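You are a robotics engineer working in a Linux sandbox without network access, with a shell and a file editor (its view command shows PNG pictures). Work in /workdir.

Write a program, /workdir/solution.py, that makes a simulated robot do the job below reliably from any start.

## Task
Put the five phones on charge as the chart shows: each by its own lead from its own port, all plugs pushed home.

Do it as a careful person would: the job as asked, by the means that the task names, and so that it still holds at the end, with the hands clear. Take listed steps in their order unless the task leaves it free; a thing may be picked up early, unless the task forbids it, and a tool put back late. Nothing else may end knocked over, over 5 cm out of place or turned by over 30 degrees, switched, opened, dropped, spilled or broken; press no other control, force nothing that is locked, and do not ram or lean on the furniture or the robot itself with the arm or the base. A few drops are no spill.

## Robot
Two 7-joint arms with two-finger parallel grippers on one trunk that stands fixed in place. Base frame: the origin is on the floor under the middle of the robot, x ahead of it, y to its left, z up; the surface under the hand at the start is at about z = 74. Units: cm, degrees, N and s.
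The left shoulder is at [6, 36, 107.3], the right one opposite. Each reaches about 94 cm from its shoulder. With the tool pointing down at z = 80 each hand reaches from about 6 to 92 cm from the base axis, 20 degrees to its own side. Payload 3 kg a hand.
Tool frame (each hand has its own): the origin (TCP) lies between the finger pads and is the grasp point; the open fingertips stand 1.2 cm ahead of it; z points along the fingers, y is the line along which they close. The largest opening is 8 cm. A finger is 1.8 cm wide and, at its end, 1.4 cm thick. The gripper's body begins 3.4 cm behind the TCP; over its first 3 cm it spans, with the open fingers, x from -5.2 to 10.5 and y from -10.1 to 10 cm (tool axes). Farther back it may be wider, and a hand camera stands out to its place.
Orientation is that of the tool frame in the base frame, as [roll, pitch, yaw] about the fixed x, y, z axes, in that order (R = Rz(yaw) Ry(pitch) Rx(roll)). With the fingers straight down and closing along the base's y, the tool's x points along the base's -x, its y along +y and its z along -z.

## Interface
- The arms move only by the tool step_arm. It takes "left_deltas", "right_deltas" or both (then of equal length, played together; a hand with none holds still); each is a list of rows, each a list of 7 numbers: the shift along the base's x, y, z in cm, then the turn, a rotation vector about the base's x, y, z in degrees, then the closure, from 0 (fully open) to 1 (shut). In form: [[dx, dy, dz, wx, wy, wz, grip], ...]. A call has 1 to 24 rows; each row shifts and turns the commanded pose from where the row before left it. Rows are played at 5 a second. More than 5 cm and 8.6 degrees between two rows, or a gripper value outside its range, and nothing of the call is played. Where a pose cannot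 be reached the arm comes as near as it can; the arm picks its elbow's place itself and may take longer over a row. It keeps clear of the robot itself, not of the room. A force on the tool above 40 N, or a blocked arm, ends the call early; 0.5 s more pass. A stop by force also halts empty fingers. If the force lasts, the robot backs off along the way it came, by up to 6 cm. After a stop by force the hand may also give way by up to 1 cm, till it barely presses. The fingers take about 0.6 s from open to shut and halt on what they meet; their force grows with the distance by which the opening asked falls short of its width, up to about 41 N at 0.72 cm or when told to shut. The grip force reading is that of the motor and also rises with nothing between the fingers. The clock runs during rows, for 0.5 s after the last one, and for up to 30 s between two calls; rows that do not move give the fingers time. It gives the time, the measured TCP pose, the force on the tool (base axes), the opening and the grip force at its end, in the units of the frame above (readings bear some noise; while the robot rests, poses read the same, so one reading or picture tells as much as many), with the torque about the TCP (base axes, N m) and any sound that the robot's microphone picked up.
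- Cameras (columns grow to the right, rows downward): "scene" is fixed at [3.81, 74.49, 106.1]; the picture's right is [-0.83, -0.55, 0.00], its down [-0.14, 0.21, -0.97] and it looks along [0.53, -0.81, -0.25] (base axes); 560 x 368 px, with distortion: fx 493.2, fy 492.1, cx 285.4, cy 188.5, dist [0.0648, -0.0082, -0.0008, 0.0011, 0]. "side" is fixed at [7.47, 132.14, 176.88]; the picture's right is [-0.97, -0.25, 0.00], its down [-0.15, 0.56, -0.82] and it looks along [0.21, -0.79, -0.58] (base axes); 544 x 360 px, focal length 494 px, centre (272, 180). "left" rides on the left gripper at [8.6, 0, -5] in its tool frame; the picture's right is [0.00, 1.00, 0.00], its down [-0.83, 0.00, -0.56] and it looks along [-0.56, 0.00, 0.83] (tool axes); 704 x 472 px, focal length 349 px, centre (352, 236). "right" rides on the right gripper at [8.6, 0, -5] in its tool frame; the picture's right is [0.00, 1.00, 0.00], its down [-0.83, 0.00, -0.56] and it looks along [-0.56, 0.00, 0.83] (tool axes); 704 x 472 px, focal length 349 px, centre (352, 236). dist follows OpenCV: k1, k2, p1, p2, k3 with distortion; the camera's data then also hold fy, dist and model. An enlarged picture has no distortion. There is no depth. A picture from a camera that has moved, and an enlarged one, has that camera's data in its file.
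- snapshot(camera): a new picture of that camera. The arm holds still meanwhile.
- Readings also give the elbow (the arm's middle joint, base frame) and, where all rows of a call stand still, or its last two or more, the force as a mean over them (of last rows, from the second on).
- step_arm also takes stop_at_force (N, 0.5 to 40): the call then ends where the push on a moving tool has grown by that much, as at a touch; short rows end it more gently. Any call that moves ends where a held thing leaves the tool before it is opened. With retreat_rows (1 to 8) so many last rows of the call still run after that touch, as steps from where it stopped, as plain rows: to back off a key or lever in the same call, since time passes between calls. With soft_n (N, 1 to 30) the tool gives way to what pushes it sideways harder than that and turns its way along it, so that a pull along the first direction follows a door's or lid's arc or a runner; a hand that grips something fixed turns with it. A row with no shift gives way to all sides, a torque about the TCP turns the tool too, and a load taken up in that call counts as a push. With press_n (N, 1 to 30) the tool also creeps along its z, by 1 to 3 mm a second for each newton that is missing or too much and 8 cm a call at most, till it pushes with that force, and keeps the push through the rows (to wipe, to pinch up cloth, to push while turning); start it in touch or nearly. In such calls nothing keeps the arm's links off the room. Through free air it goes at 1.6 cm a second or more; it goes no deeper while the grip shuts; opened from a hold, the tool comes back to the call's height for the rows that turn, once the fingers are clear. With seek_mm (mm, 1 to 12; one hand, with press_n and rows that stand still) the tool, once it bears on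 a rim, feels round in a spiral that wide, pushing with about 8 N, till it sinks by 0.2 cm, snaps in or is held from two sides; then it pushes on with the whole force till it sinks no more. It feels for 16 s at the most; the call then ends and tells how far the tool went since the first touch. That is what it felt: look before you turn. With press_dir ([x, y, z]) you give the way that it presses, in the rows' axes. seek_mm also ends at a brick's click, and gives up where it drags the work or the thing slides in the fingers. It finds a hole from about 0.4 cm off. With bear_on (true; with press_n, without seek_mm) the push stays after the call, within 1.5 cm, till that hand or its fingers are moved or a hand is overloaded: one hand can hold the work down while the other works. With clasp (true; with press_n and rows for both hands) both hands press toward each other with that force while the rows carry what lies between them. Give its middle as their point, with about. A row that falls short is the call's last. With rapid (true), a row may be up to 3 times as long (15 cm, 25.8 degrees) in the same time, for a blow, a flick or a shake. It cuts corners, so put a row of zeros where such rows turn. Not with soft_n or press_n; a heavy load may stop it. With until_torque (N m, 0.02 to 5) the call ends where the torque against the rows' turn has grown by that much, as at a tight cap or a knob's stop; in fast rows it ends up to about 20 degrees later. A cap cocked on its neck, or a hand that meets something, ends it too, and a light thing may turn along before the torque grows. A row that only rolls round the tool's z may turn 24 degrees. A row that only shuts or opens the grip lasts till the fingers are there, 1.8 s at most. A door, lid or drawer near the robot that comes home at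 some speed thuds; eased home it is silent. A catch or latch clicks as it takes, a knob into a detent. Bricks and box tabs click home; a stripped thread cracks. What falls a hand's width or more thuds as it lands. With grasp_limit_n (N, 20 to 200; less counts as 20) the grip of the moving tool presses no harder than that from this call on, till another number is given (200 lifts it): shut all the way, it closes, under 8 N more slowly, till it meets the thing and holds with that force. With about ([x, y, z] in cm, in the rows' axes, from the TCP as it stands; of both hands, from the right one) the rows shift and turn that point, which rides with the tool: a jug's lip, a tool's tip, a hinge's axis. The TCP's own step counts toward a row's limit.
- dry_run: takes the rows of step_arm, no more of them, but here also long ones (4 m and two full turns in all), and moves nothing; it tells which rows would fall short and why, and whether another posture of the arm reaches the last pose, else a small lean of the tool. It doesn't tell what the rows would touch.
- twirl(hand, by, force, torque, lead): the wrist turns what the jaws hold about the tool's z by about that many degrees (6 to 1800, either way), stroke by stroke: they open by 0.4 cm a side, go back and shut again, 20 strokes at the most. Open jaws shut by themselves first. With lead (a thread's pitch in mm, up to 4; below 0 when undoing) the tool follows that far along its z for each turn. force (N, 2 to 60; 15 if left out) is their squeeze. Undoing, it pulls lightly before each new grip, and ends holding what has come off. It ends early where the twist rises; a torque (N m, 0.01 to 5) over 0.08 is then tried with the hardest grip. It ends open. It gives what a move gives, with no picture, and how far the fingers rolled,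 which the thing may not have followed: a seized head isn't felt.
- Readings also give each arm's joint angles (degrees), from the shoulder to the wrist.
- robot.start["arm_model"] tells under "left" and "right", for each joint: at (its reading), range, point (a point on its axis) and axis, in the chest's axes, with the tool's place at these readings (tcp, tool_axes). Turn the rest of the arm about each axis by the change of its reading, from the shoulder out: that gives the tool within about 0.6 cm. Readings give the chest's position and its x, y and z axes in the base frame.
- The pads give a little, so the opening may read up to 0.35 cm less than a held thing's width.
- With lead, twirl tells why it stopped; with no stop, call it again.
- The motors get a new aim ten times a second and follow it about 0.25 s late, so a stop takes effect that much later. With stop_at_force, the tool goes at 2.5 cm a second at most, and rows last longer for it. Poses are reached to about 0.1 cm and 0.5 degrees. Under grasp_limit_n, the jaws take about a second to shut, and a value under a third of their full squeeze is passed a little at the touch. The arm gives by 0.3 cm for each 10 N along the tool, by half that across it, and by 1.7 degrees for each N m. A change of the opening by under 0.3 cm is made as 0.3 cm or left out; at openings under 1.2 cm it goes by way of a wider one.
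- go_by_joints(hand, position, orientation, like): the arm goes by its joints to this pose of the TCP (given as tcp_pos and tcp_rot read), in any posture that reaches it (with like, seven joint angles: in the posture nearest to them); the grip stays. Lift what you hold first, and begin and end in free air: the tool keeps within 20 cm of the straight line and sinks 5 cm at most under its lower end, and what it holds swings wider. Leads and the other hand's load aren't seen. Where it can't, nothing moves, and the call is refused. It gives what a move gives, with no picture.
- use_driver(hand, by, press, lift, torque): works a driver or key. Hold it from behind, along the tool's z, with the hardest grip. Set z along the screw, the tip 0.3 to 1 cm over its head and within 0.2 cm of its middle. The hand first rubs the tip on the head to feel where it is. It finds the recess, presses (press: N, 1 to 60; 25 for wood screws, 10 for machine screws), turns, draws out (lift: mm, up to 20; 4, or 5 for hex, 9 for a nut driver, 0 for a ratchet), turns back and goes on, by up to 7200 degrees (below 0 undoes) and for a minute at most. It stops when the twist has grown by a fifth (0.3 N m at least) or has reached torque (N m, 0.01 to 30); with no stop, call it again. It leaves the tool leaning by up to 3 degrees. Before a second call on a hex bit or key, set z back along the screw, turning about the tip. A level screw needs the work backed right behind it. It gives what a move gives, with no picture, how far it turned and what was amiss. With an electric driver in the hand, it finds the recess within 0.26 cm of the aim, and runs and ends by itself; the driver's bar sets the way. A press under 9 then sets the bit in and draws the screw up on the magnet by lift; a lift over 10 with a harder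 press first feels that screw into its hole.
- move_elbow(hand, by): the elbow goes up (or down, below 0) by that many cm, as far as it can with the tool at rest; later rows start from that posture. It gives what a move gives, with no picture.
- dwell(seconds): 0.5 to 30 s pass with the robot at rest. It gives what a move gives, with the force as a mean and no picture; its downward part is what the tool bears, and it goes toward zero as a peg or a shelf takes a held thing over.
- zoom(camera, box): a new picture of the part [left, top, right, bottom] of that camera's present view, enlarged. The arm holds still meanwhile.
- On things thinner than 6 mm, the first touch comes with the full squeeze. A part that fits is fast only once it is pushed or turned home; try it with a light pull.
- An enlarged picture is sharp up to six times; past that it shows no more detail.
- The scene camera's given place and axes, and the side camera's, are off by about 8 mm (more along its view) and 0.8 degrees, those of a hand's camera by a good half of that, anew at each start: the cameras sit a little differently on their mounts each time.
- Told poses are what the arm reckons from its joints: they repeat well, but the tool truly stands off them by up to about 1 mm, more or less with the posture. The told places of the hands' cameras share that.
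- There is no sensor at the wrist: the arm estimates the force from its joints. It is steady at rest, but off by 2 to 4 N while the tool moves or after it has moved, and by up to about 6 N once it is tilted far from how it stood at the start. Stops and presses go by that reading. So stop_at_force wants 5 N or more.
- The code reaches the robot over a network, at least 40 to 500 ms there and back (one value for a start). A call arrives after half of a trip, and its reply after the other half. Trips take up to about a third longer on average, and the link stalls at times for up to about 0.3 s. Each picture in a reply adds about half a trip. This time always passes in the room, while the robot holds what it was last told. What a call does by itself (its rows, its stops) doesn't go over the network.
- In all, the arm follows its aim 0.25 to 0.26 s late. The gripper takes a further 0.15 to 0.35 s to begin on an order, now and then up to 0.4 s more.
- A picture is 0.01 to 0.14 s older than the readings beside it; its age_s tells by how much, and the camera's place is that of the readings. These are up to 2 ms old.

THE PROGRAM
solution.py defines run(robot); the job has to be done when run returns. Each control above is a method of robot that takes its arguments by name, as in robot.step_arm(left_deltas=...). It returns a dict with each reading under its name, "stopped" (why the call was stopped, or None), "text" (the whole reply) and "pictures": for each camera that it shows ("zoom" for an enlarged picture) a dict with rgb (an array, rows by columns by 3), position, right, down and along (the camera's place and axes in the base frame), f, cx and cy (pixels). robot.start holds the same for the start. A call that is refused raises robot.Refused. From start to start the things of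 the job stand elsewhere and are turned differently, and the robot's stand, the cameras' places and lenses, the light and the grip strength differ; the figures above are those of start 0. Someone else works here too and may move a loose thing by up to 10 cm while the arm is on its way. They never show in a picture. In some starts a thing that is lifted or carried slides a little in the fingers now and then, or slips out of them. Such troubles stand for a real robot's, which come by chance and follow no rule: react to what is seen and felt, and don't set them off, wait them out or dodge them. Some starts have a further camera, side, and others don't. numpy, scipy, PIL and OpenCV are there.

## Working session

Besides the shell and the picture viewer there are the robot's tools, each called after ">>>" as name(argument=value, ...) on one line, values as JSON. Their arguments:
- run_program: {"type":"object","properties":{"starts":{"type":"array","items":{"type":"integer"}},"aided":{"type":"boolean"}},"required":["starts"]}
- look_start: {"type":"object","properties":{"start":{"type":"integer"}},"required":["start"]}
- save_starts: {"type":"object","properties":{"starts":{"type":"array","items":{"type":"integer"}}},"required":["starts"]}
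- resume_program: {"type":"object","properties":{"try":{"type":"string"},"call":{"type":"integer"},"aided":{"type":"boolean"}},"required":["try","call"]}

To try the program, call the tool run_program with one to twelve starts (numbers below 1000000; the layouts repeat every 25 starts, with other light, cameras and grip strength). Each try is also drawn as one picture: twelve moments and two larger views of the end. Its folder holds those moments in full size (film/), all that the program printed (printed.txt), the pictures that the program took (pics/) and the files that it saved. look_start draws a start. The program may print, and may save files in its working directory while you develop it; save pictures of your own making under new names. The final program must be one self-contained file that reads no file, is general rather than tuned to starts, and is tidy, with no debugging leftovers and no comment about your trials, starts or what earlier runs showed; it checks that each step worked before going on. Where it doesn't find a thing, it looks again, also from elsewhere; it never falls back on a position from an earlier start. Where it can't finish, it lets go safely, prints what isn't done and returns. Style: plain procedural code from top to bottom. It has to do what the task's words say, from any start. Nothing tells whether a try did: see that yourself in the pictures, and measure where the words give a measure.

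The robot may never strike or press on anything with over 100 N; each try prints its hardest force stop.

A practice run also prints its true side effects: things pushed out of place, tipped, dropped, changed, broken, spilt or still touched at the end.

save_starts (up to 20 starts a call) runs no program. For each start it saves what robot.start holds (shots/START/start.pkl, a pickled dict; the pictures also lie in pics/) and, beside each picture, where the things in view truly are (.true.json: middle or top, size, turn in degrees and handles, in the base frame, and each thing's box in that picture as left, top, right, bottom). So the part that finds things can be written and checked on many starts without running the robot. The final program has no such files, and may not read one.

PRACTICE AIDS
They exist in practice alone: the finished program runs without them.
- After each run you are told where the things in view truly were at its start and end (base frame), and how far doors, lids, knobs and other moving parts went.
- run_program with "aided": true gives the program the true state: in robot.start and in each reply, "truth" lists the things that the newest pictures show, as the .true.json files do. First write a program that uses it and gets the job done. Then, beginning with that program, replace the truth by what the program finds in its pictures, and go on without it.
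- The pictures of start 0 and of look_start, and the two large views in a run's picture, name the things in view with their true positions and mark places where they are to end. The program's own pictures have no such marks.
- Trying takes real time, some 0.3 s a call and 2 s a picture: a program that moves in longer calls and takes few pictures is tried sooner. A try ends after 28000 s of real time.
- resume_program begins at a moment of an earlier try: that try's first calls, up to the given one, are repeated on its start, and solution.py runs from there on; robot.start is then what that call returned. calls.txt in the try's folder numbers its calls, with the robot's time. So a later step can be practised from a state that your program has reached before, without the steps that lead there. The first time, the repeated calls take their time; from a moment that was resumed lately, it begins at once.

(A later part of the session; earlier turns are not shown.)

```bash
cd /workdir && python3 - <<'E'
import re
s=open('src/b_motion.py').read()
a=s.index('def picture('); b=s.index('def corrected(')
s=s[:a]+'''def picture(job, hand, held=False):
    """A picture of a hand's camera with its mount error taken out; with held, enlarged about the fingertips."""
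    if held:
        f, cx, cy = (job.lens[hand][key] for key in ("f", "cx", "cy"))
        box = [int(value) for value in (cx - 0.42 * f, cy - 0.24 * f, cx + 0.42 * f, cy + 0.32 * f)]
        pic = job.robot.zoom(camera=hand, box=box)["pictures"]["zoom"]
    else:
        pic = job.robot.snapshot(camera=hand)["pictures"][hand]
    return corrected(dict(pic, table=job.table[hand]), job.mount[hand])


'''+s[b:]
open('src/b_motion.py','w').write(s)
s=open('src/d_plug_in_hand.py').read()
a=s.index('def fit_held_plug('); b=s.index('    best = np.array([GRIP_BACK')
s=s[:a]+'''def fit_held_plug(first, pic, pose, kind):
    """Pose of a held plug relative to the hand at pose, from the edges that two pictures have in common."""
    back = turned(*pose[3:]).inv()
    pic = dict(pic, position=back.apply(pic["position"] - pose[:3]), **{axis: back.apply(pic[axis]) for axis in AXES})
    (down, right), (down_too, right_too) = (
        np.gradient(cv2.GaussianBlur(np.log(one["rgb"] + np.float32(12)), (0, 0), 1.0), axis=(0, 1))
        for one in (first, pic))
    sharp = np.stack([right * right_too, (right * down_too + down * right_too) / 2, down * down_too], -1).sum(2)
    across = np.maximum((cv2.blur(down, (41, 1)) * cv2.blur(down_too, (41, 1))).sum(2), 0) ** 0.25
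'''+s[b:]
open('src/d_plug_in_hand.py','w').write(s)
s=open('dev.py').read()
s=s.replace("def _pic(r,job,hand,around=None,size=None):","def _pic(r,job,hand,held=False):")
s=s.replace("""                    if e[1]*SIDE[h]>46 or e[2]<112: say('      ELBOW',h,e,r[h+'_tcp_pos'])""","""                    if e[2]<108 or (e[1]<-50 and abs(e[1]-s.e)>2): say('      ELBOW',h,e,r[h+'_tcp_pos']); s.e=e[1]""").replace("s.start=robot.start","s.start=robot.start; s.e=0")
open('dev.py','w').write(s)
s=open('build.py').read()
s=s.replace("    else: src+='RESUME=None\\n'\n","    else: src+='RESUME=None\\n'\n    if sys.argv[-1].endswith('.py'): src+=open(sys.argv[-1]).read()\n")
open('build.py','w').write(s)
E
cat > exp1.py <<'E'
def tr(job,lead,kind): return job.robot.truth[f'{lead} {kind} plug']
def tpose(t): return np.array(t['centre']),wrap(t['yaw']+90)
def grab(job,hand,lead,kind,flip=0):
    c,yaw=tpose(tr(job,lead,kind)); yaw=wrap(yaw+flip); pose=pose_at(c-0.2*heading(yaw),yaw); pose[2]=TABLE+1.3
    approach(job,hand,raised(pose,TABLE+8),2.5); lower(job,hand,pose); set_opening(job,hand,0.0)
    p=picture(job,hand,True); f=fit_held_plug(p,p,hand_pose(job,hand),kind); say('fit table',f); return hand_pose(job,hand)[2]-TABLE-PLUGS[kind]['height']/2
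def pair(job,hand,ready,kind):
    move(job,hand,ready+[-0.6,0,0.5,0,0,0]); a=picture(job,hand,True); move(job,hand,ready); b=picture(job,hand,True)
    say('fit pair',fit_held_plug(a,b,hand_pose(job,hand),kind),'single',fit_held_plug(b,b,hand_pose(job,hand),kind))
def creep(job,hand,start,limit,n):
    move(job,hand,start); r=job.robot.dwell(seconds=0.5); f0=np.array(r[hand+'_force']); out=[]
    for i in range(n):
        r=job.reading=job.robot.step_arm(**{hand+'_deltas':[[0.1,0,0,0,0,0,1.0]]+[[0,0,0,0,0,0,1.0]]*2}); f=np.array(r[hand+'_force'])-f0
        out.append('%.2f:%.0f/%.0f%s'%(r[hand+'_tcp_pos'][0]-start[0],f[0],f[2],'S' if r.get('heard') else ''))
        if np.linalg.norm(f)>limit: break
    say('creep',' '.join(out))
def test(job,hand,lead,kind,miss,flip=0):
    drop=grab(job,hand,lead,kind,flip); s=job.sockets[lead,kind]; nose=PLUGS[kind]['nose']
    ready=pose_at(s+[-1.4-nose-1.1,0,drop]); carry(job,hand,ready-[0.8,0,0,0,0,0]); pair(job,hand,ready,kind)
    for dz,lim in miss:
        creep(job,hand,ready+[0.8,0,dz,0,0,0],lim,22); move(job,hand,ready+[0,0,dz,0,0,0],pace=0.5); pair(job,hand,ready,kind)
    creep(job,hand,ready+[0.8,0,0,0,0,0],30,24); let_go(job,hand); picture(job,hand); say(tr(job,lead,kind))
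def roll(job,hand,lead,kind,dist,flip=0):
    t=tr(job,lead,kind); c,yaw=tpose(t); yaw=wrap(yaw+flip)
    if abs(wrap(yaw-90))>90: yaw=wrap(yaw+180)
    side=heading(yaw+90); pose=pose_at(c-side*dist/4,yaw); pose[2]=t['foot_top_z'][1]+TIP
    approach(job,hand,raised(pose,TABLE+8),0.0); move(job,hand,raised(pose,pose[2]+0.6)); move(job,hand,raised(pose,pose[2]-0.3),pace=0.1,stop_at_force=5)
    say('touch',hand_pose(job,hand)-pose,job.reading[hand+'_force'])
    for k in range(4):
        r=job.reading=job.robot.step_arm(**{hand+'_deltas':[[*map(float,side*dist/32),0,0,0,1.0]]*8},press_n=6)
        say('  roll',hand_pose(job,hand)-pose,r[hand+'_force'],r['stopped'])
    withdraw(job,hand); move(job,hand,raised(pose+np.r_[4*heading(yaw),0,0,0],TABLE+8.6)); picture(job,hand); say(tr(job,lead,kind))
def work(job):
    overview(job)
    test(job,'left','green','flat',[(0.4,16),(-0.4,22)])
    roll(job,'left','orange','flat',2.2); roll(job,'left','orange','flat',2.2)
    t=tr(job,'orange','flat'); test(job,'left','orange','flat',[],180 if abs(wrap(t['yaw']))>90 else 0)
    test(job,'left','pink','flat',[])
    test(job,'left','blue','oval',[(0.4,16),(-0.4,22)])
    test(job,'left','white','oval',[])
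E
python3 build.py resume runs/012_start59 24 exp1.py
```

```text
1237 lines
```

>>> resume_program(try="runs/012_start59", call=24, aided=true)

```text
start 59: the program ran to its end; ended at 436 s after 303 calls; force stops 2, the hardest at 40 N; side effects: none; picture: runs/013_start59/film.png
truly, at the start (base frame, cm): blue charging lead middle [55.3, 13.5, 74.3]; blue flat plug middle [52.0, -12.4, 74.4], turned 173.0 degrees; blue oval plug middle [58.4, 39.3, 74.4], turned -6.0 degrees; pink charging lead middle [55.8, 5.4, 74.2]; pink flat plug middle [55.9, 31.7, 74.4], turned 0.0 degrees; pink oval plug middle [55.5, -20.8, 74.4], turned 179.0 degrees; white charging lead middle [46.6, -1.1, 74.3]; white flat plug middle [47.6, -27.2, 74.4], turned -175.0 degrees; white oval plug middle [44.4, 24.8, 74.4], turned 3.0 degrees; orange charging lead middle [49.7, 6.8, 74.3]; orange flat plug middle [49.7, 32.7, 74.4], turned -6.0 degrees; orange oval plug middle [49.6, -19.1, 74.4], turned 178.0 degrees; green charging lead middle [49.1, 15.5, 74.2]; green flat plug middle [54.6, 41.2, 74.4], turned -12.0 degrees; green oval plug middle [44.0, -10.0, 74.4], turned 174.0 degrees; grey cased phone middle [73.8, -21.7, 77.2], turned -90.0 degrees
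truly, at the end (base frame, cm): blue charging lead middle [55.2, 12.9, 74.7]; blue flat plug middle [52.0, -12.5, 74.4], turned 172.0 degrees; blue oval plug middle [65.2, 29.9, 77.1], turned -90.0 degrees; pink charging lead middle [56.6, -2.3, 74.6]; pink flat plug middle [65.3, 16.1, 77.2], turned -90.0 degrees; pink oval plug middle [55.2, -27.4, 74.4], turned 172.0 degrees; white charging lead middle [52.2, 19.8, 74.7]; white flat plug middle [45.3, -5.2, 74.4], turned 166.0 degrees; white oval plug middle [64.7, 38.3, 77.2], turned -90.0 degrees; orange charging lead middle [50.0, 0.4, 74.8]; orange flat plug middle [65.3, 8.9, 77.1], turned -90.0 degrees; orange oval plug middle [50.2, -22.4, 74.4], turned -170.0 degrees; green charging lead middle [50.0, 8.1, 74.8]; green flat plug middle [65.3, 5.3, 77.2], turned -90.0 degrees; green oval plug middle [43.9, -10.1, 74.4], turned 176.0 degrees; red cased phone middle [73.3, 38.3, 77.2], turned -90.0 degrees
seated 0 turns 0 t 435.3 real 559
```

```bash
cd /workdir && cut -c1-420 runs/013_start59/log.txt | sed 's/array//g'
```

```text
[28 26] overview seated 0 b(-15,-21,-96,1.6) w(-19,-36,-84,1.4) p(-11,-29,-90,1.4) b(-8,31,86,1.4) p(-10,23,90,1.6) g(-12,33,77,1.6) o(-17,-28,-90,1.2) w(-22,17,95,1.2) g(-23,-18,-96,1.4) o(-17,24,83,1.6)
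[35 39]    lower [-11.77  32.63   1.3   78.     0.     0.  ] left -0.03
[36 41]    width 1.51
[37 41] fit table (([  0.41,   0.03,  -1.9 ,   0.  ,   4.  , -45.  ]), np.float64(0.6211134600922177))
[42 49] fit pair (([ 0.33,  0.12, -1.55,  0.  , 18.5 , 50.  ]), np.float64(0.3591143707695744)) single (([ 0.3 ,  0.1 , -1.33,  0.  , 26.  , 50.  ]), np.float64(0.5380008135923511))
[52 64] creep 0.13:-0/0 0.29:-2/0 0.34:-4/1 0.34:-7/2 0.35:-9/3 0.35:-13/3 0.35:-15/2 0.35:-17/3
[57 67] fit pair (([ 1.19, -0.12, -2.47,  0.  , 12.5 , 50.  ]), np.float64(0.35395173736977903)) single (([ 0.02,  0.19, -1.3 ,  0.  , 23.5 , 50.  ]), np.float64(0.5249001605382879))
[70 86] creep 0.14:0/1 0.27:-1/2 0.31:-2/2 0.32:-6/2 0.33:-9/3 0.33:-11/4 0.33:-14/3 0.33:-14/3 0.33:-16/3 0.33:-20/4 0.34:-23/5
[75 89] fit pair (([ 1.26, -0.14, -2.51,  0.  , 11.5 , 50.  ]), np.float64(0.3330283396930336)) single (([ 0.96, -0.06, -2.27,  0.  , 12.5 , 50.  ]), np.float64(0.4771888493546067))
[101 124] creep 0.11:2/-1 0.26:2/-2 0.33:2/-0 0.38:1/-0 0.45:-1/0 0.52:-2/1 0.57:-3/0 0.58:-4/1 0.68:-7/2 0.73:-10/3 0.77:-12/4 0.78:-13/4 0.84:-16/4 1.10:-9/2S 1.24:-10/1 1.25:-13/2 1.25:-13/2 1.26:-18/3 1.26:-20/4 1.28:-22/4 1.44:-21/4 1.44:-21/4 1.52:-22/4 1.62:-22/4
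[103 126]       STOPPED stopped in row 3 (left hand): the force on the tool passed its limit at 40 N (the readings are from after the stop); the commanded
[104 128] {'name': 'green flat plug', 'centre': [65.3, 5.3, 77.2], 'size': [1.6, 0.9, 4.2], 'yaw': -90.0, 'tilt': 91, 'foot_top_z': [76.7, 77.7]}
[108 136] touch [-0.03  0.05 -0.01 -0.2  -0.1   0.1 ] [1.5, -1.0, -0.3]
[109 138]   roll [-0.33  0.07  0.02 -0.2  -0.   -0.2 ] [3.8, -0.2, 5.6] None
[110 141]   roll [-0.89  0.13  0.02 -0.2  -0.   -0.2 ] [4.0, -0.3, 6.8] None
[111 143]   roll [-1.49  0.21 -0.02 -0.2  -0.   -0.1 ] [1.3, -1.1, 6.2] None
[112 145]   roll [-2.   0.3 -0.  -0.2 -0.  -0.2] [4.8, -1.3, 6.5] None
[115 148] {'name': 'orange flat plug', 'centre': [47.9, 33.0, 74.4], 'size': [1.6, 0.9, 4.2], 'yaw': -8.0, 'tilt': 90, 'foot_top_z': [74.0, 74.9]}
[119 155] touch [ 0.05  0.03 -0.    0.2   0.2  -0.1 ] [1.0, -0.2, -1.0]
[120 157]   roll [-0.3   0.05  0.02  0.2   0.2  -0.4 ] [4.3, -3.1, 6.1] None
[121 160]   roll [-0.82  0.16  0.01  0.2   0.2  -0.4 ] [4.2, -3.4, 5.8] None
[122 162]   roll [-1.47  0.28 -0.    0.3   0.2  -0.3 ] [3.8, -0.8, 5.4] None
[123 164]   roll [-1.93  0.34  0.03  0.2   0.2  -0.4 ] [5.1, 0.8, 6.2] None
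[126 168] {'name': 'orange flat plug', 'centre': [45.9, 33.2, 74.4], 'size': [1.6, 0.9, 4.2], 'yaw': -4.0, 'tilt': 90, 'foot_top_z': [74.0, 74.9]}
[132 177]    lower [-20.45  24.63   1.3   86.     0.     0.  ] left 0.02
[133 178]    width 1.51
[134 178] fit table (([  1.06,   0.08,  -2.37,   0.  ,  11.  , -50.  ]), np.float64(0.6094525487862262))
[139 186] fit pair (([ 0.7 ,  0.1 , -2.32,  0.  , -4.  ,  0.  ]), np.float64(0.46985722546926334)) single (([ 0.85,  0.15, -2.16,  0.  , 17.5 , 50.  ]), np.float64(0.700952730578375))
[165 221] creep 0.15:0/-0 0.28:0/1 0.27:1/1 0.40:-1/-1 0.44:-2/-0 0.51:-5/2 0.54:-7/2 0.55:-7/2 0.59:-12/4 0.68:-12/2 0.72:-13/3 0.73:-14/3 0.78:-17/3 0.82:-20/4 0.83:-20/4 1.01:-19/4 1.06:-18/4 1.28:-18/4S 1.29:-18/4 1.29:-20/4 1.32:-24/5 1.36:-26/5 1.46:-26/6 1.57:-25/6
[168 225] {'name': 'orange flat plug', 'centre': [65.3, 8.9, 77.1], 'size': [1.6, 0.9, 4.2], 'yaw': -90.0, 'tilt': 93, 'foot_top_z': [76.5, 77.7]}
[174 234]    lower [-10.43  23.13   1.3   90.     0.     0.  ] left 0.24
[175 236]    width 1.48
[176 236] fit table (([ 0.15, -0.04, -1.76,  0.  ,  4.  ,  0.  ]), np.float64(0.6833945707405524))
[181 243] fit pair (([  1.26,  -0.16,  -2.52,   0.  ,  14.5 , -50.  ]), np.float64(0.4172077171376174)) single (([  0.61,  -0.16,  -1.97,   0.  ,  16.  , -40.  ]), np.float64(0.5063014735301903))
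[207 278] creep 0.09:0/0 0.18:0/0 0.32:-1/1 0.33:-1/1 0.43:0/0 0.51:-2/1 0.59:-5/2 0.60:-7/3 0.70:-6/2 0.74:-8/2 0.74:-9/2 0.81:-12/3 0.83:-13/4 0.88:-14/5 1.17:-10/4S 1.28:-11/4 1.29:-14/5 1.29:-16/6 1.30:-18/6 1.31:-21/6 1.38:-22/7 1.43:-24/6 1.53:-25/7 1.60:-24/7
[209 280]       STOPPED stopped in row 4 (left hand): the force on the tool passed its limit at 40 N (the readings are from after the stop); the commanded
[210 281] {'name': 'pink flat plug', 'centre': [65.3, 16.1, 77.1], 'size': [1.6, 0.9, 4.2], 'yaw': -90.0, 'tilt': 92, 'foot_top_z': [76.6, 77.7]}
[215 291]    lower [-8.15 30.83  1.3  85.    0.    0.  ] left -0.01
[216 292]    width 1.19
[217 292] fit table (([ 1.22, -0.03, -2.58,  0.  ,  1.5 , 45.  ]), np.float64(0.6289006242207646))
[222 299] fit pair (([ 1.26, -0.16, -2.51,  0.  , 11.5 , 50.  ]), np.float64(0.49712501068063053)) single (([-0.16,  0.15, -1.02,  0.  , 24.5 , 20.  ]), np.float64(0.597909900746927))
[232 314] creep 0.05:-0/-0 0.17:-2/-1 0.18:-4/-1 0.18:-8/-1 0.18:-8/-0 0.21:-12/1 0.22:-14/1 0.22:-18/2
[237 317] fit pair (([ 0.65,  0.17, -2.17,  0.  ,  3.5 , 35.  ]), np.float64(0.4907574653629194)) single (([-0.03,  0.12, -1.18,  0.  , 25.  , 10.  ]), np.float64(0.6083427194625484))
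[251 337] creep 0.05:1/0 0.10:1/-0 0.16:0/-1 0.17:-3/0 0.17:-6/1 0.17:-10/2 0.17:-12/3 0.18:-16/3 0.20:-18/3 0.21:-20/4 0.26:-21/5 0.28:-22/4
[256 340] fit pair (([  1.34,   0.05,  -2.4 ,   0.  ,  -7.  , -45.  ]), np.float64(0.4977519113219221)) single (([ 0.59,  0.15, -1.81,  0.  , 10.5 ,  5.  ]), np.float64(0.5976376986192705))
[282 375] creep 0.08:-0/0 0.22:1/-0 0.28:0/0 0.28:-3/1 0.29:-5/1 0.29:-9/2 0.29:-12/3 0.51:-10/-1 0.52:-11/-0 0.56:-13/0 0.57:-16/2 0.60:-18/2 0.64:-20/3 0.92:-14/-0S 0.92:-16/0 0.93:-19/1 0.94:-23/2 0.95:-25/3 0.97:-26/4 1.08:-27/4 1.13:-27/5 1.21:-27/4 1.44:-24/3 1.49:-28/5
[285 379] {'name': 'blue oval plug', 'centre': [65.2, 29.9, 77.1], 'size': [1.3, 0.8, 4.0], 'yaw': -90.0, 'tilt': 94, 'foot_top_z': [76.6, 77.6]}
[291 388]    lower [-22.03  16.33   1.3   91.     0.     0.  ] left 0.00
[292 389]    width 1.19
[293 389] fit table (([ 0.75, -0.14, -2.24,  0.  , -1.5 , 50.  ]), np.float64(0.5083389155158412))
[298 397] fit pair (([  1.25,   0.2 ,  -2.53,   0.  ,  -1.  , -50.  ]), np.float64(0.48692530538862233)) single (([ 0.42,  0.17, -1.97,  0.  ,  3.  , 40.  ]), np.float64(0.5711628072645912))
[324 432] creep 0.09:-1/-0 0.20:-0/0 0.25:-3/-1 0.30:-6/1 0.30:-8/0 0.30:-10/1 0.37:-10/1 0.45:-12/-0 0.47:-14/0 0.55:-14/2 0.57:-16/2 0.88:-11/1S 0.89:-14/2 0.89:-16/3 0.90:-20/4 0.94:-21/4 0.98:-23/5 1.15:-24/5 1.15:-24/5 1.26:-23/3 1.36:-24/3 1.45:-23/3 1.50:-25/4 1.50:-26/4
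[327 435] {'name': 'white oval plug', 'centre': [64.7, 38.3, 77.2], 'size': [1.3, 0.8, 4.0], 'yaw': -90.0, 'tilt': 91, 'foot_top_z': [76.7, 77.6]}
```

```bash
cd /workdir && sed -i 's/(cx - 0.42 \* f, cy - 0.24 \* f, cx + 0.42 \* f, cy + 0.32 \* f)/(cx - 0.42 * f, cy + 0.11 * f, cx + 0.42 * f, cy + 0.67 * f)/' src/b_motion.py && python3 - <<'E'
s=open('exp1.py').read()
a=s.index('def test(')
s=s[:a]+'''def behind(job,hand,lead,kind,opening):
    s=job.sockets[lead,kind]; w=PLUGS[kind]['width']; p=hand_pose(job,hand)
    set_opening(job,hand,w+0.5); q=pose_at(s+[-BODY-PLUGS[kind]['nose']-0.9-0.2,0,0.75]); move(job,hand,q,pace=1.0); picture(job,hand,True); say('  released',tr(job,lead,kind))
    say('  w',set_opening(job,hand,opening)); move(job,hand,q+[2.4,0,0,0,0,0],pace=0.12,stop_at_force=26)
    say('  behind',job.reading.get('heard'),hand_pose(job,hand)-q,job.reading[hand+'_gripper_width'],job.reading[hand+'_force'])
    move(job,hand,hand_pose(job,hand)-[0.1,0,0,0,0,0]); set_opening(job,hand,1.3); withdraw(job,hand); picture(job,hand); say(tr(job,lead,kind))
def test(job,hand,lead,kind,force,pull=False,opening=0.6):
    drop=grab(job,hand,lead,kind); s=job.sockets[lead,kind]; nose=PLUGS[kind]['nose']; say('grip force',job.reading[hand+'_gripper_force'],'drop',drop)
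    ready=pose_at(s+[-1.4-nose-1.1,0,drop]); carry(job,hand,ready-[0.8,0,0,0,0,0]); pair(job,hand,ready,kind)
    st=ready+[0.75,0,0,0,0,0]; move(job,hand,st); move(job,hand,st+[2.2,0,0,0,0,0],pace=0.1,stop_at_force=force)
    say('push',force,job.reading.get('heard'),hand_pose(job,hand)-st,job.reading[hand+'_force'])
    if pull:
        p=hand_pose(job,hand)
        for i in range(12):
            job.reading=r=job.robot.step_arm(**{hand+'_deltas':[[-0.1,0,0,0,0,0,1.0]]*2})
            say('   pull',hand_pose(job,hand)[0]-st[0],r[hand+'_force'][0],r.get('heard'))
            if r.get('heard'): break
    b=picture(job,hand,True); say('fit in',fit_held_plug(b,b,hand_pose(job,hand),kind),tr(job,lead,kind)['centre'])
    behind(job,hand,lead,kind,opening)
def work(job):
    overview(job)
    test(job,'left','green','flat',8)
    test(job,'left','orange','flat',20,True)
    test(job,'left','pink','flat',20,opening=0.8)
    test(job,'left','blue','oval',8)
    test(job,'left','white','oval',20,True)
    test(job,'left','blue','flat',20)
    test(job,'right','pink','oval',20)
'''
open('exp1.py','w').write(s)
E
python3 build.py resume runs/012_start59 24 exp1.py
```

```text
1241 lines
```

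>>> resume_program(try="runs/012_start59", call=24, aided=true)

```text
start 59: the program ran to its end; ended at 321 s after 196 calls; force stops 0; side effects: none; picture: runs/014_start59/film.png
truly, at the start (base frame, cm): blue charging lead middle [55.3, 13.5, 74.3]; blue flat plug middle [52.0, -12.4, 74.4], turned 173.0 degrees; blue oval plug middle [58.4, 39.3, 74.4], turned -6.0 degrees; pink charging lead middle [55.8, 5.4, 74.2]; pink flat plug middle [55.9, 31.7, 74.4], turned 0.0 degrees; pink oval plug middle [55.5, -20.8, 74.4], turned 179.0 degrees; white charging lead middle [46.6, -1.1, 74.3]; white flat plug middle [47.6, -27.2, 74.4], turned -175.0 degrees; white oval plug middle [44.4, 24.8, 74.4], turned 3.0 degrees; orange charging lead middle [49.7, 6.8, 74.3]; orange flat plug middle [49.7, 32.7, 74.4], turned -6.0 degrees; orange oval plug middle [49.6, -19.1, 74.4], turned 178.0 degrees; green charging lead middle [49.1, 15.5, 74.2]; green flat plug middle [54.6, 41.2, 74.4], turned -12.0 degrees; green oval plug middle [44.0, -10.0, 74.4], turned 174.0 degrees; grey cased phone middle [73.8, -21.7, 77.2], turned -90.0 degrees
truly, at the end (base frame, cm): blue charging lead middle [59.8, 19.5, 74.9]; blue flat plug middle [65.3, 19.7, 77.2], turned -90.0 degrees; blue oval plug middle [66.6, 37.0, 74.6], turned 139.0 degrees; pink charging lead middle [59.8, 6.7, 76.0]; pink flat plug middle [65.3, 16.1, 77.2], turned -90.0 degrees; pink oval plug middle [65.0, -5.4, 75.5], turned -35.0 degrees; white charging lead middle [51.1, 19.9, 74.8]; white flat plug middle [46.6, -5.5, 74.4], turned -178.0 degrees; white oval plug middle [65.2, 38.4, 77.2], turned -89.0 degrees; orange charging lead middle [50.9, 1.6, 74.3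]; orange flat plug middle [64.4, 9.6, 74.5], turned -121.0 degrees; orange oval plug middle [50.0, -22.0, 74.4], turned 174.0 degrees; green charging lead middle [51.7, 9.6, 74.3]; green flat plug middle [64.8, 5.7, 74.5], turned -143.0 degrees; green oval plug middle [44.0, -10.1, 74.4], turned 167.0 degrees; yellow cased phone middle [73.8, -4.9, 77.2], turned -90.0 degrees
seated 0 turns 0 t 320.5 real 426
```

```bash
cd /workdir && cut -c1-260 runs/014_start59/log.txt | sed "s/array//g; s/np.float64//g; s/'size': [^]]*\],//; s/, 'foot_top.*//; s/[0-9]\{8,\}//g" | grep -v -E "lower|overview"
```

```text
[36 40]    width 1.51
[37 40] fit table (([ 0.14, -0.01, -0.66,  0.  ,  0.  ,  0.  ]), (1.))
[37 40] grip force 29.0 drop 0.
[42 48] fit pair (([ 0.19,  0.02, -0.8 ,  0.  ,  1.  ,  0.  ]), (1.)) single (([ 0.12,  0.02, -0.77,  0.  ,  0.5 ,  0.  ]), (1.))
[44 54] push 8 None [0.65 0.01 0.03 0.2  0.1  0.  ] [-0.4, 0.8, -1.4]
[45 54] fit in (([ 0.07, -0.02, -0.65,  0.  ,  4.  ,  0.  ]), (1.)) [64.6, 5.3, 77.2]
[48 58]   released {'name': 'green flat plug', 'centre': [64.5, 6.1, 74.5],  'yaw': -143.0, 'tilt': 90
[49 60]   w 0.58
[50 64]   behind None [ 2.47 -0.01  0.02  0.3  -0.2  -0.1 ] 0.58 [1.8, 0.4, -1.0]
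[54 68] {'name': 'green flat plug', 'centre': [64.5, 6.1, 74.5],  'yaw': -143.0, 'tilt': 90
[61 78]    width 1.51
[62 78] fit table (([ 0.15,  0.03, -0.69,  0.  ,  0.  ,  0.  ]), (2.))
[62 78] grip force 28.8 drop 0.
[67 86] fit pair (([ 0.11,  0.02, -0.67,  0.  ,  0.  ,  0.  ]), (2.)) single (([ 0.11,  0.02, -0.67,  0.  ,  0.  ,  0.  ]), (2.))
[69 94] push 20 snap [ 1.38 -0.02  0.03 -0.1  -0.7   0.2 ] [-0.5, -0.8, 0.8]
[70 95]    pull 1. 4.3 None
[71 96]    pull 1. 9.5 None
[72 98]    pull 1. 10.1 None
[73 98]    pull 0. 10.3 None
[74 98]       HEARD pop
[74 100]    pull 0. 0.6 pop
[75 100] fit in (([ 0.06,  0.03, -0.71,  0.  , -1.5 ,  0.  ]), (2.)) [64.4, 8.9, 77.3]
[78 104]   released {'name': 'orange flat plug', 'centre': [64.3, 9.5, 74.5],  'yaw': -117.0, 'tilt': 87
[79 105]   w 0.61
[80 110]   behind None [ 2.44 -0.   -0.01 -0.1  -0.1   0.  ] 0.61 [0.3, 0.1, -1.2]
[84 114] {'name': 'orange flat plug', 'centre': [64.3, 9.5, 74.5],  'yaw': -117.0, 'tilt': 87
[91 124]    width 1.48
[92 124] fit table (([ 0.18, -0.01, -0.93,  0.  ,  0.  ,  0.  ]), (1.))
[92 124] grip force 29.4 drop 1.
[97 131] fit pair (([ 0.06,  0.01, -0.9 ,  0.  , -0.5 ,  0.  ]), (1.)) single (([  1.  ,  -0.02,  -0.35,   0.  , -14.5 ,   0.  ]), (1.))
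[99 140] push 20 snap [ 1.4  -0.01  0.01 -0.1  -0.5   0.1 ] [0.9, 0.2, -0.4]
[100 140] fit in (([ 0.04,  0.  , -0.89,  0.  , -0.5 ,  0.  ]), (1.)) [65.3, 16.1, 77.2]
[103 144]   released {'name': 'pink flat plug', 'centre': [65.3, 16.1, 77.2],  'yaw': -90.0, 'tilt': 89
[104 145]   w 0.79
[105 150]   behind None [ 1.26 -0.01 -0.12  0.2  -0.4  -0.1 ] 0.76 [-2.3, -0.8, -0.5]
[109 154] {'name': 'pink flat plug', 'centre': [65.3, 16.1, 77.2],  'yaw': -90.0, 'tilt': 90
[115 164]    width 1.19
[116 164] fit table (([ 0.22,  0.  , -0.61,  0.  ,  0.  ,  0.  ]), (1.))
[116 164] grip force 29.0 drop 0.
[121 171] fit pair (([ 0.23,  0.05, -0.74,  0.  ,  0.5 ,  0.  ]), (1.)) single (([ 0.23,  0.05, -0.74,  0.  ,  0.5 ,  0.  ]), (1.))
[123 176] push 8 None [ 0.34 -0.01 -0.05  0.   -0.1  -0.1 ] [-0.3, -1.4, 0.2]
[124 176] fit in (([ 0.08,  0.05, -0.57,  0.  ,  0.  ,  0.  ]), (2.)) [64.6, 29.9, 77.2]
[127 180]   released {'name': 'blue oval plug', 'centre': [64.6, 30.1, 76.5],  'yaw': -93.0, 'tilt': 112
[128 181]   w 0.58
[129 186]   behind None [ 2.3   0.01  0.05  0.   -0.2  -0.1 ] 0.61 [-5.3, -0.6, 0.6]
[133 190] {'name': 'blue oval plug', 'centre': [65.8, 36.7, 74.5],  'yaw': -45.0, 'tilt': 94
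[140 200]    width 1.19
[141 200] fit table (([ 0.3 , -0.02, -0.78,  0.  ,  0.5 ,  0.  ]), (1.))
[141 200] grip force 29.1 drop 0.
[146 207] fit pair (([ 0.2 ,  0.  , -0.79,  0.  ,  0.5 ,  0.  ]), (2.)) single (([ 0.2 ,  0.  , -0.79,  0.  ,  0.5 ,  0.  ]), (2.))
[148 214] push 20 snap [ 0.98 -0.04 -0.17 -0.1  -0.7   0.1 ] [0.9, -0.7, -1.1]
[149 216]    pull 0. 4.8 None
[150 217]    pull 0. 1.7 None
[151 218]    pull 0. -0.5 None
[152 219]    pull 0. 1.4 None
[153 220]    pull 0. 4.2 None
[154 221]    pull -0. 1.2 None
[155 222]    pull -0. 2.4 None
[156 223]    pull -0. 1.0 None
[157 224]    pull -0. 2.2 None
[158 225]    pull -0. 1.0 None
[159 226]    pull -1. 1.0 None
[160 227]    pull -1. 2.3 None
[161 227] fit in (([-0.03, -0.  , -0.67,  0.  ,  4.  ,  0.  ]), (2.)) [62.8, 38.4, 77.3]
[164 231]   released {'name': 'white oval plug', 'centre': [62.8, 38.4, 77.1],  'yaw': -90.0, 'tilt': 95
[165 232]   w 1.19
[166 237]   behind None [ 2.37 -0.02 -0.01 -0.1  -0.   -0.1 ] 1.19 [-3.3, -2.3, 0.0]
[170 241] {'name': 'white oval plug', 'centre': [65.2, 38.4, 77.1],  'yaw': -90.0, 'tilt': 92
[177 252]    width 1.48
[178 252] fit table (([-0.05, -0.03, -0.92,  0.  ,  0.  ,  0.  ]), (1.))
[178 252] grip force 29.0 drop 1.
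[183 260] fit pair (([ 0.31,  0.03, -0.92,  0.  ,  2.5 ,  0.  ]), (1.)) single (([ 0.27,  0.03, -0.9 ,  0.  ,  2.5 ,  0.  ]), (1.))
[185 268] push 20 snap [ 1.36 -0.   -0.16 -0.2  -0.3  -0.2 ] [2.1, -1.0, -4.2]
[186 268] fit in (([  1.4 ,   0.01,  -0.69,   0.  , -19.5 ,   0.  ]), (1.)) [65.3, 19.7, 77.1]
[189 272]   released {'name': 'blue flat plug', 'centre': [65.3, 19.7, 77.2],  'yaw': -90.0, 'tilt': 92
[190 273]   w 0.58
[191 278]   behind None [ 1.23 -0.01 -0.08 -0.2  -0.9   0.3 ] 0.65 [-2.6, 0.9, 0.6]
[195 281] {'name': 'blue flat plug', 'centre': [65.3, 19.7, 77.2],  'yaw': -90.0, 'tilt': 90
[202 294]    width 1.19
[203 294] fit table (([-0.02,  0.01, -0.69,  0.  , -1.  ,  0.  ]), (1.))
[203 294] grip force 29.2 drop 0.
[208 301] fit pair (([-0.01,  0.08, -0.82,  0.  , -1.  ,  0.  ]), (1.)) single (([-0.03,  0.07, -0.81,  0.  , -1.  ,  0.  ]), (1.))
[210 307] push 20 None [ 0.49  0.02 -0.06  0.   -0.5  -0.2 ] [-3.5, 0.9, 2.6]
[211 307] fit in (([-0.16,  0.1 , -0.71,  0.  , -0.5 ,  0.  ]), (1.)) [64.6, -4.7, 77.2]
[214 311]   released {'name': 'pink oval plug', 'centre': [65.0, -5.4, 75.5],  'yaw': -35.0, 'tilt': 51
[215 312]   w 0.58
[216 317]   behind None [ 2.44  0.01 -0.04  0.   -0.1   0.  ] 0.58 [-1.5, -0.6, 1.4]
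[220 320] {'name': 'pink oval plug', 'centre': [65.0, -5.4, 75.5],  'yaw': -35.0, 'tilt': 51
```

```bash
cd /workdir && python3 - <<'E'
s=open('ih3.py').read()
s=s.replace("    ims=[]\n","    ims=[]; prev=None\n")
s=s.replace("        b,s=fit_held_plug(p,p['hand'],kind); tr=turned(*p['hand'][3:]).inv().apply(t['centre']-p['hand'][:3])",
"""        pair=prev is not None and 0.4<np.linalg.norm(prev['hand']-p['hand'])<1.5; q,prev=(prev if pair else p),p
        if not pair and p['hand'][2]>76.5: continue
        b,s=fit_held_plug(q,p,p['hand'],kind); tr=turned(*p['hand'][3:]).inv().apply(t['centre']-p['hand'][:3])+[0.1*(kind=='oval'),0,0]
        if not pair: tr[2]=TABLE+PLUGS[kind]['height']/2-p['hand'][2]""").replace("'err',b[:3]-tr","'true',tr,'err',b[:3]-tr")
open('ih3.py','w').write(s)
E
python3 ih3.py 'runs/014_start59/p*.pkl'
```

```text
014 /p037_left green flat plug 1.95 [ 0.14 -0.01 -0.66  0.    0.  ] true [ 0.16 -0.08 -0.85] err [-0.02  0.07  0.19] 0 0.9s
014 /p042_left green flat plug 1.65 [ 0.19  0.02 -0.8   1.    0.  ] true [ 0.27 -0.1  -0.89] err [-0.08  0.12  0.09] 1 1.0s
014 /p045_left green flat plug 1.59 [ 0.1  -0.02 -0.76  0.5   0.  ] true [ 0.25 -0.08 -0.88] err [-0.15  0.06  0.13] 1 1.0s
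014 /p062_left orange flat plug 2.18 [ 0.15  0.03 -0.69  0.    0.  ] true [ 0.2  -0.04 -0.89] err [-0.06  0.07  0.2 ] 0 0.9s
014 /p067_left orange flat plug 2.01 [ 0.11  0.02 -0.67  0.    0.  ] true [ 0.2 -0.1 -0.8] err [-0.09  0.12  0.13] 0 0.9s
014 /p075_left orange flat plug 1.63 [ 0.03  0.02 -0.68 -1.    0.  ] true [ 0.24 -0.07 -0.82] err [-0.21  0.09  0.14] -2 1.0s
014 /p092_left pink flat plug 1.70 [ 0.18 -0.01 -0.93  0.    0.  ] true [ 0.21 -0.05 -1.09] err [-0.02  0.04  0.16] 0 0.9s
014 /p097_left pink flat plug 1.51 [ 0.06  0.01 -0.9  -0.5   0.  ] true [ 0.19 -0.01 -1.04] err [-0.13  0.02  0.14] 0 0.9s
014 /p116_left blue oval plug 1.74 [ 0.22  0.   -0.61  0.    0.  ] true [ 0.3  -0.01 -0.84] err [-0.08  0.01  0.23] 0 0.9s
014 /p121_left blue oval plug 1.86 [ 0.23  0.05 -0.74  0.5   0.  ] true [ 0.29 -0.01 -0.86] err [-0.06  0.06  0.12] 0 1.0s
014 /p124_left blue oval plug 1.97 [ 0.36  0.07 -0.73  1.    0.  ] true [ 0.27 -0.01 -0.79] err [0.09 0.08 0.06] 0 1.0s
014 /p141_left white oval plug 1.49 [ 0.3  -0.02 -0.78  0.5   0.  ] true [ 0.36 -0.03 -0.98] err [-0.06  0.01  0.2 ] 0 1.0s
014 /p146_left white oval plug 2.06 [ 0.2   0.   -0.79  0.5   0.  ] true [ 0.34 -0.1  -0.99] err [-0.14  0.1   0.2 ] 0 1.0s
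014 /p161_left white oval plug 1.60 [  1.19  -0.01  -0.84 -21.     0.  ] true [ 0.22 -0.08 -0.85] err [0.97 0.07 0.01] 4 1.0s
014 /p164_left white oval plug 1.12 [  0.4    0.03  -0.96 -10.     0.  ] true [ 0.6  -0.05 -0.86] err [-0.2   0.08 -0.1 ] 5 1.1s
014 /p178_left blue flat plug 1.97 [-0.05 -0.03 -0.92  0.    0.  ] true [ 0.23 -0.05 -1.09] err [-0.27  0.02  0.17] 0 1.0s
014 /p183_left blue flat plug 1.57 [ 0.31  0.03 -0.92  2.5   0.  ] true [ 0.44 -0.1  -0.99] err [-0.14  0.13  0.07] 2 1.0s
014 p203_right pink oval plug 1.54 [-0.02  0.01 -0.69 -1.    0.  ] true [ 0.32 -0.06 -0.87] err [-0.34  0.07  0.18] 1 0.9s
014 p208_right pink oval plug 1.57 [-0.01  0.08 -0.82 -1.    0.  ] true [ 0.37  0.11 -0.86] err [-0.38 -0.03  0.04] 0 0.9s
```

View /workdir/view/a.png

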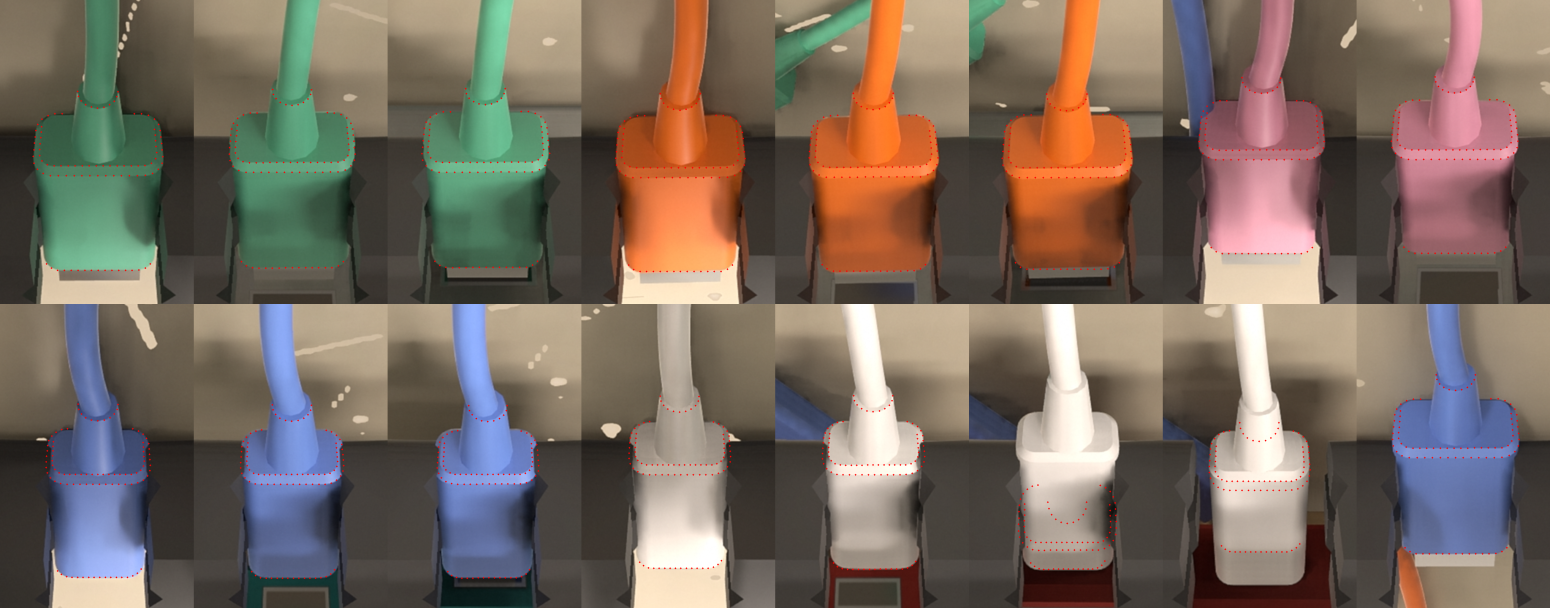

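```bash
cd /workdir && cat > t1.py <<'E'
from ih3 import *
st=pickle.load(open('runs/012_start59/s024.pkl','rb'))
for f in sorted(glob.glob('runs/014_start59/p*.pkl'))[2:22]:
    p=pickle.load(open(f,'rb')); h=f[-9:-4].strip('_'); 
    if p['f']<600: continue
    e=st['mount'][h]; R=hand_turn(*p['hand'][3:]); pos=p['position']-e[0]*p['right']-e[1]*p['down']-e[2]*p['along']
    print(f[-14:-4],R.inv().apply(pos-p['hand'][:3]),np.round(R.inv().apply(p['along'])*100,2),p['f'],p['cx'],p['cy'],p.get('age_s'))
E
python3 t1.py; tail -5 runs/014_start59/calls.txt; grep -n "age_s\|reading" start0/pics/000_left.json | head -3
```

```text
/p037_left [ 8.54  0.03 -5.05] [-56.3   -0.15  82.65] 837.8 353.2 -89.6 0.09
/p040_left [ 8.65  0.02 -5.02] [-56.26   0.14  82.68] 837.8 353.2 -89.6 0.074
/p042_left [ 8.66  0.04 -5.06] [-56.27   0.1   82.68] 837.8 353.2 -89.6 0.099
/p045_left [ 8.65  0.01 -5.05] [-56.29   0.02  82.66] 837.8 353.2 -89.6 0.098
/p048_left [ 8.63  0.05 -5.06] [-56.2    0.    82.71] 837.8 353.2 -89.6 0.1
/p062_left [ 8.58  0.06 -5.02] [-56.38  -0.15  82.6 ] 837.8 353.2 -89.6 0.084
/p065_left [ 8.64  0.04 -5.09] [-56.3    0.02  82.65] 837.8 353.2 -89.6 0.072
/p067_left [ 8.62  0.05 -5.08] [-56.24   0.02  82.7 ] 837.8 353.2 -89.6 0.094
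/p075_left [ 8.65  0.06 -5.06] [-56.16  -0.05  82.74] 837.8 353.2 -89.6 0.076
/p078_left [ 8.62  0.03 -5.04] [-56.21  -0.03  82.7 ] 837.8 353.2 -89.6 0.1
/p092_left [ 8.57  0.02 -5.06] [-56.33  -0.16  82.63] 837.8 353.2 -89.6 0.1
/p095_left [ 8.65  0.03 -5.08] [-56.3    0.04  82.64] 837.8 353.2 -89.6 0.086
/p097_left [ 8.61  0.03 -5.05] [-56.2    0.13  82.72] 837.8 353.2 -89.6 0.098
/p100_left [ 8.61  0.02 -5.05] [-56.26   0.02  82.67] 837.8 353.2 -89.6 0.074
/p103_left [ 8.62  0.02 -5.07] [-56.21   0.11  82.71] 837.8 353.2 -89.6 0.075
/p116_left [ 8.57  0.04 -5.06] [-56.41  -0.19  82.57] 837.8 353.2 -89.6 0.085
/p119_left [ 8.66  0.03 -5.02] [-56.2   -0.04  82.71] 837.8 353.2 -89.6 0.094
216 316.9 s step_arm
217 317.7 s step_arm
218 318.8 s step_arm
219 320.5 s step_arm
220 320.6 s snapshot
1:{"position": [46.98, 18.73, 109.93], "right": [0.0009, 1.0, 0.0011], "down": [0.8282, -0.0013, 0.5605], "along": [0.5605, 0.0003, -0.8282], "f": 348.7, "cx": 352.0, "cy": 236.0, "age_s": 0.047}
```

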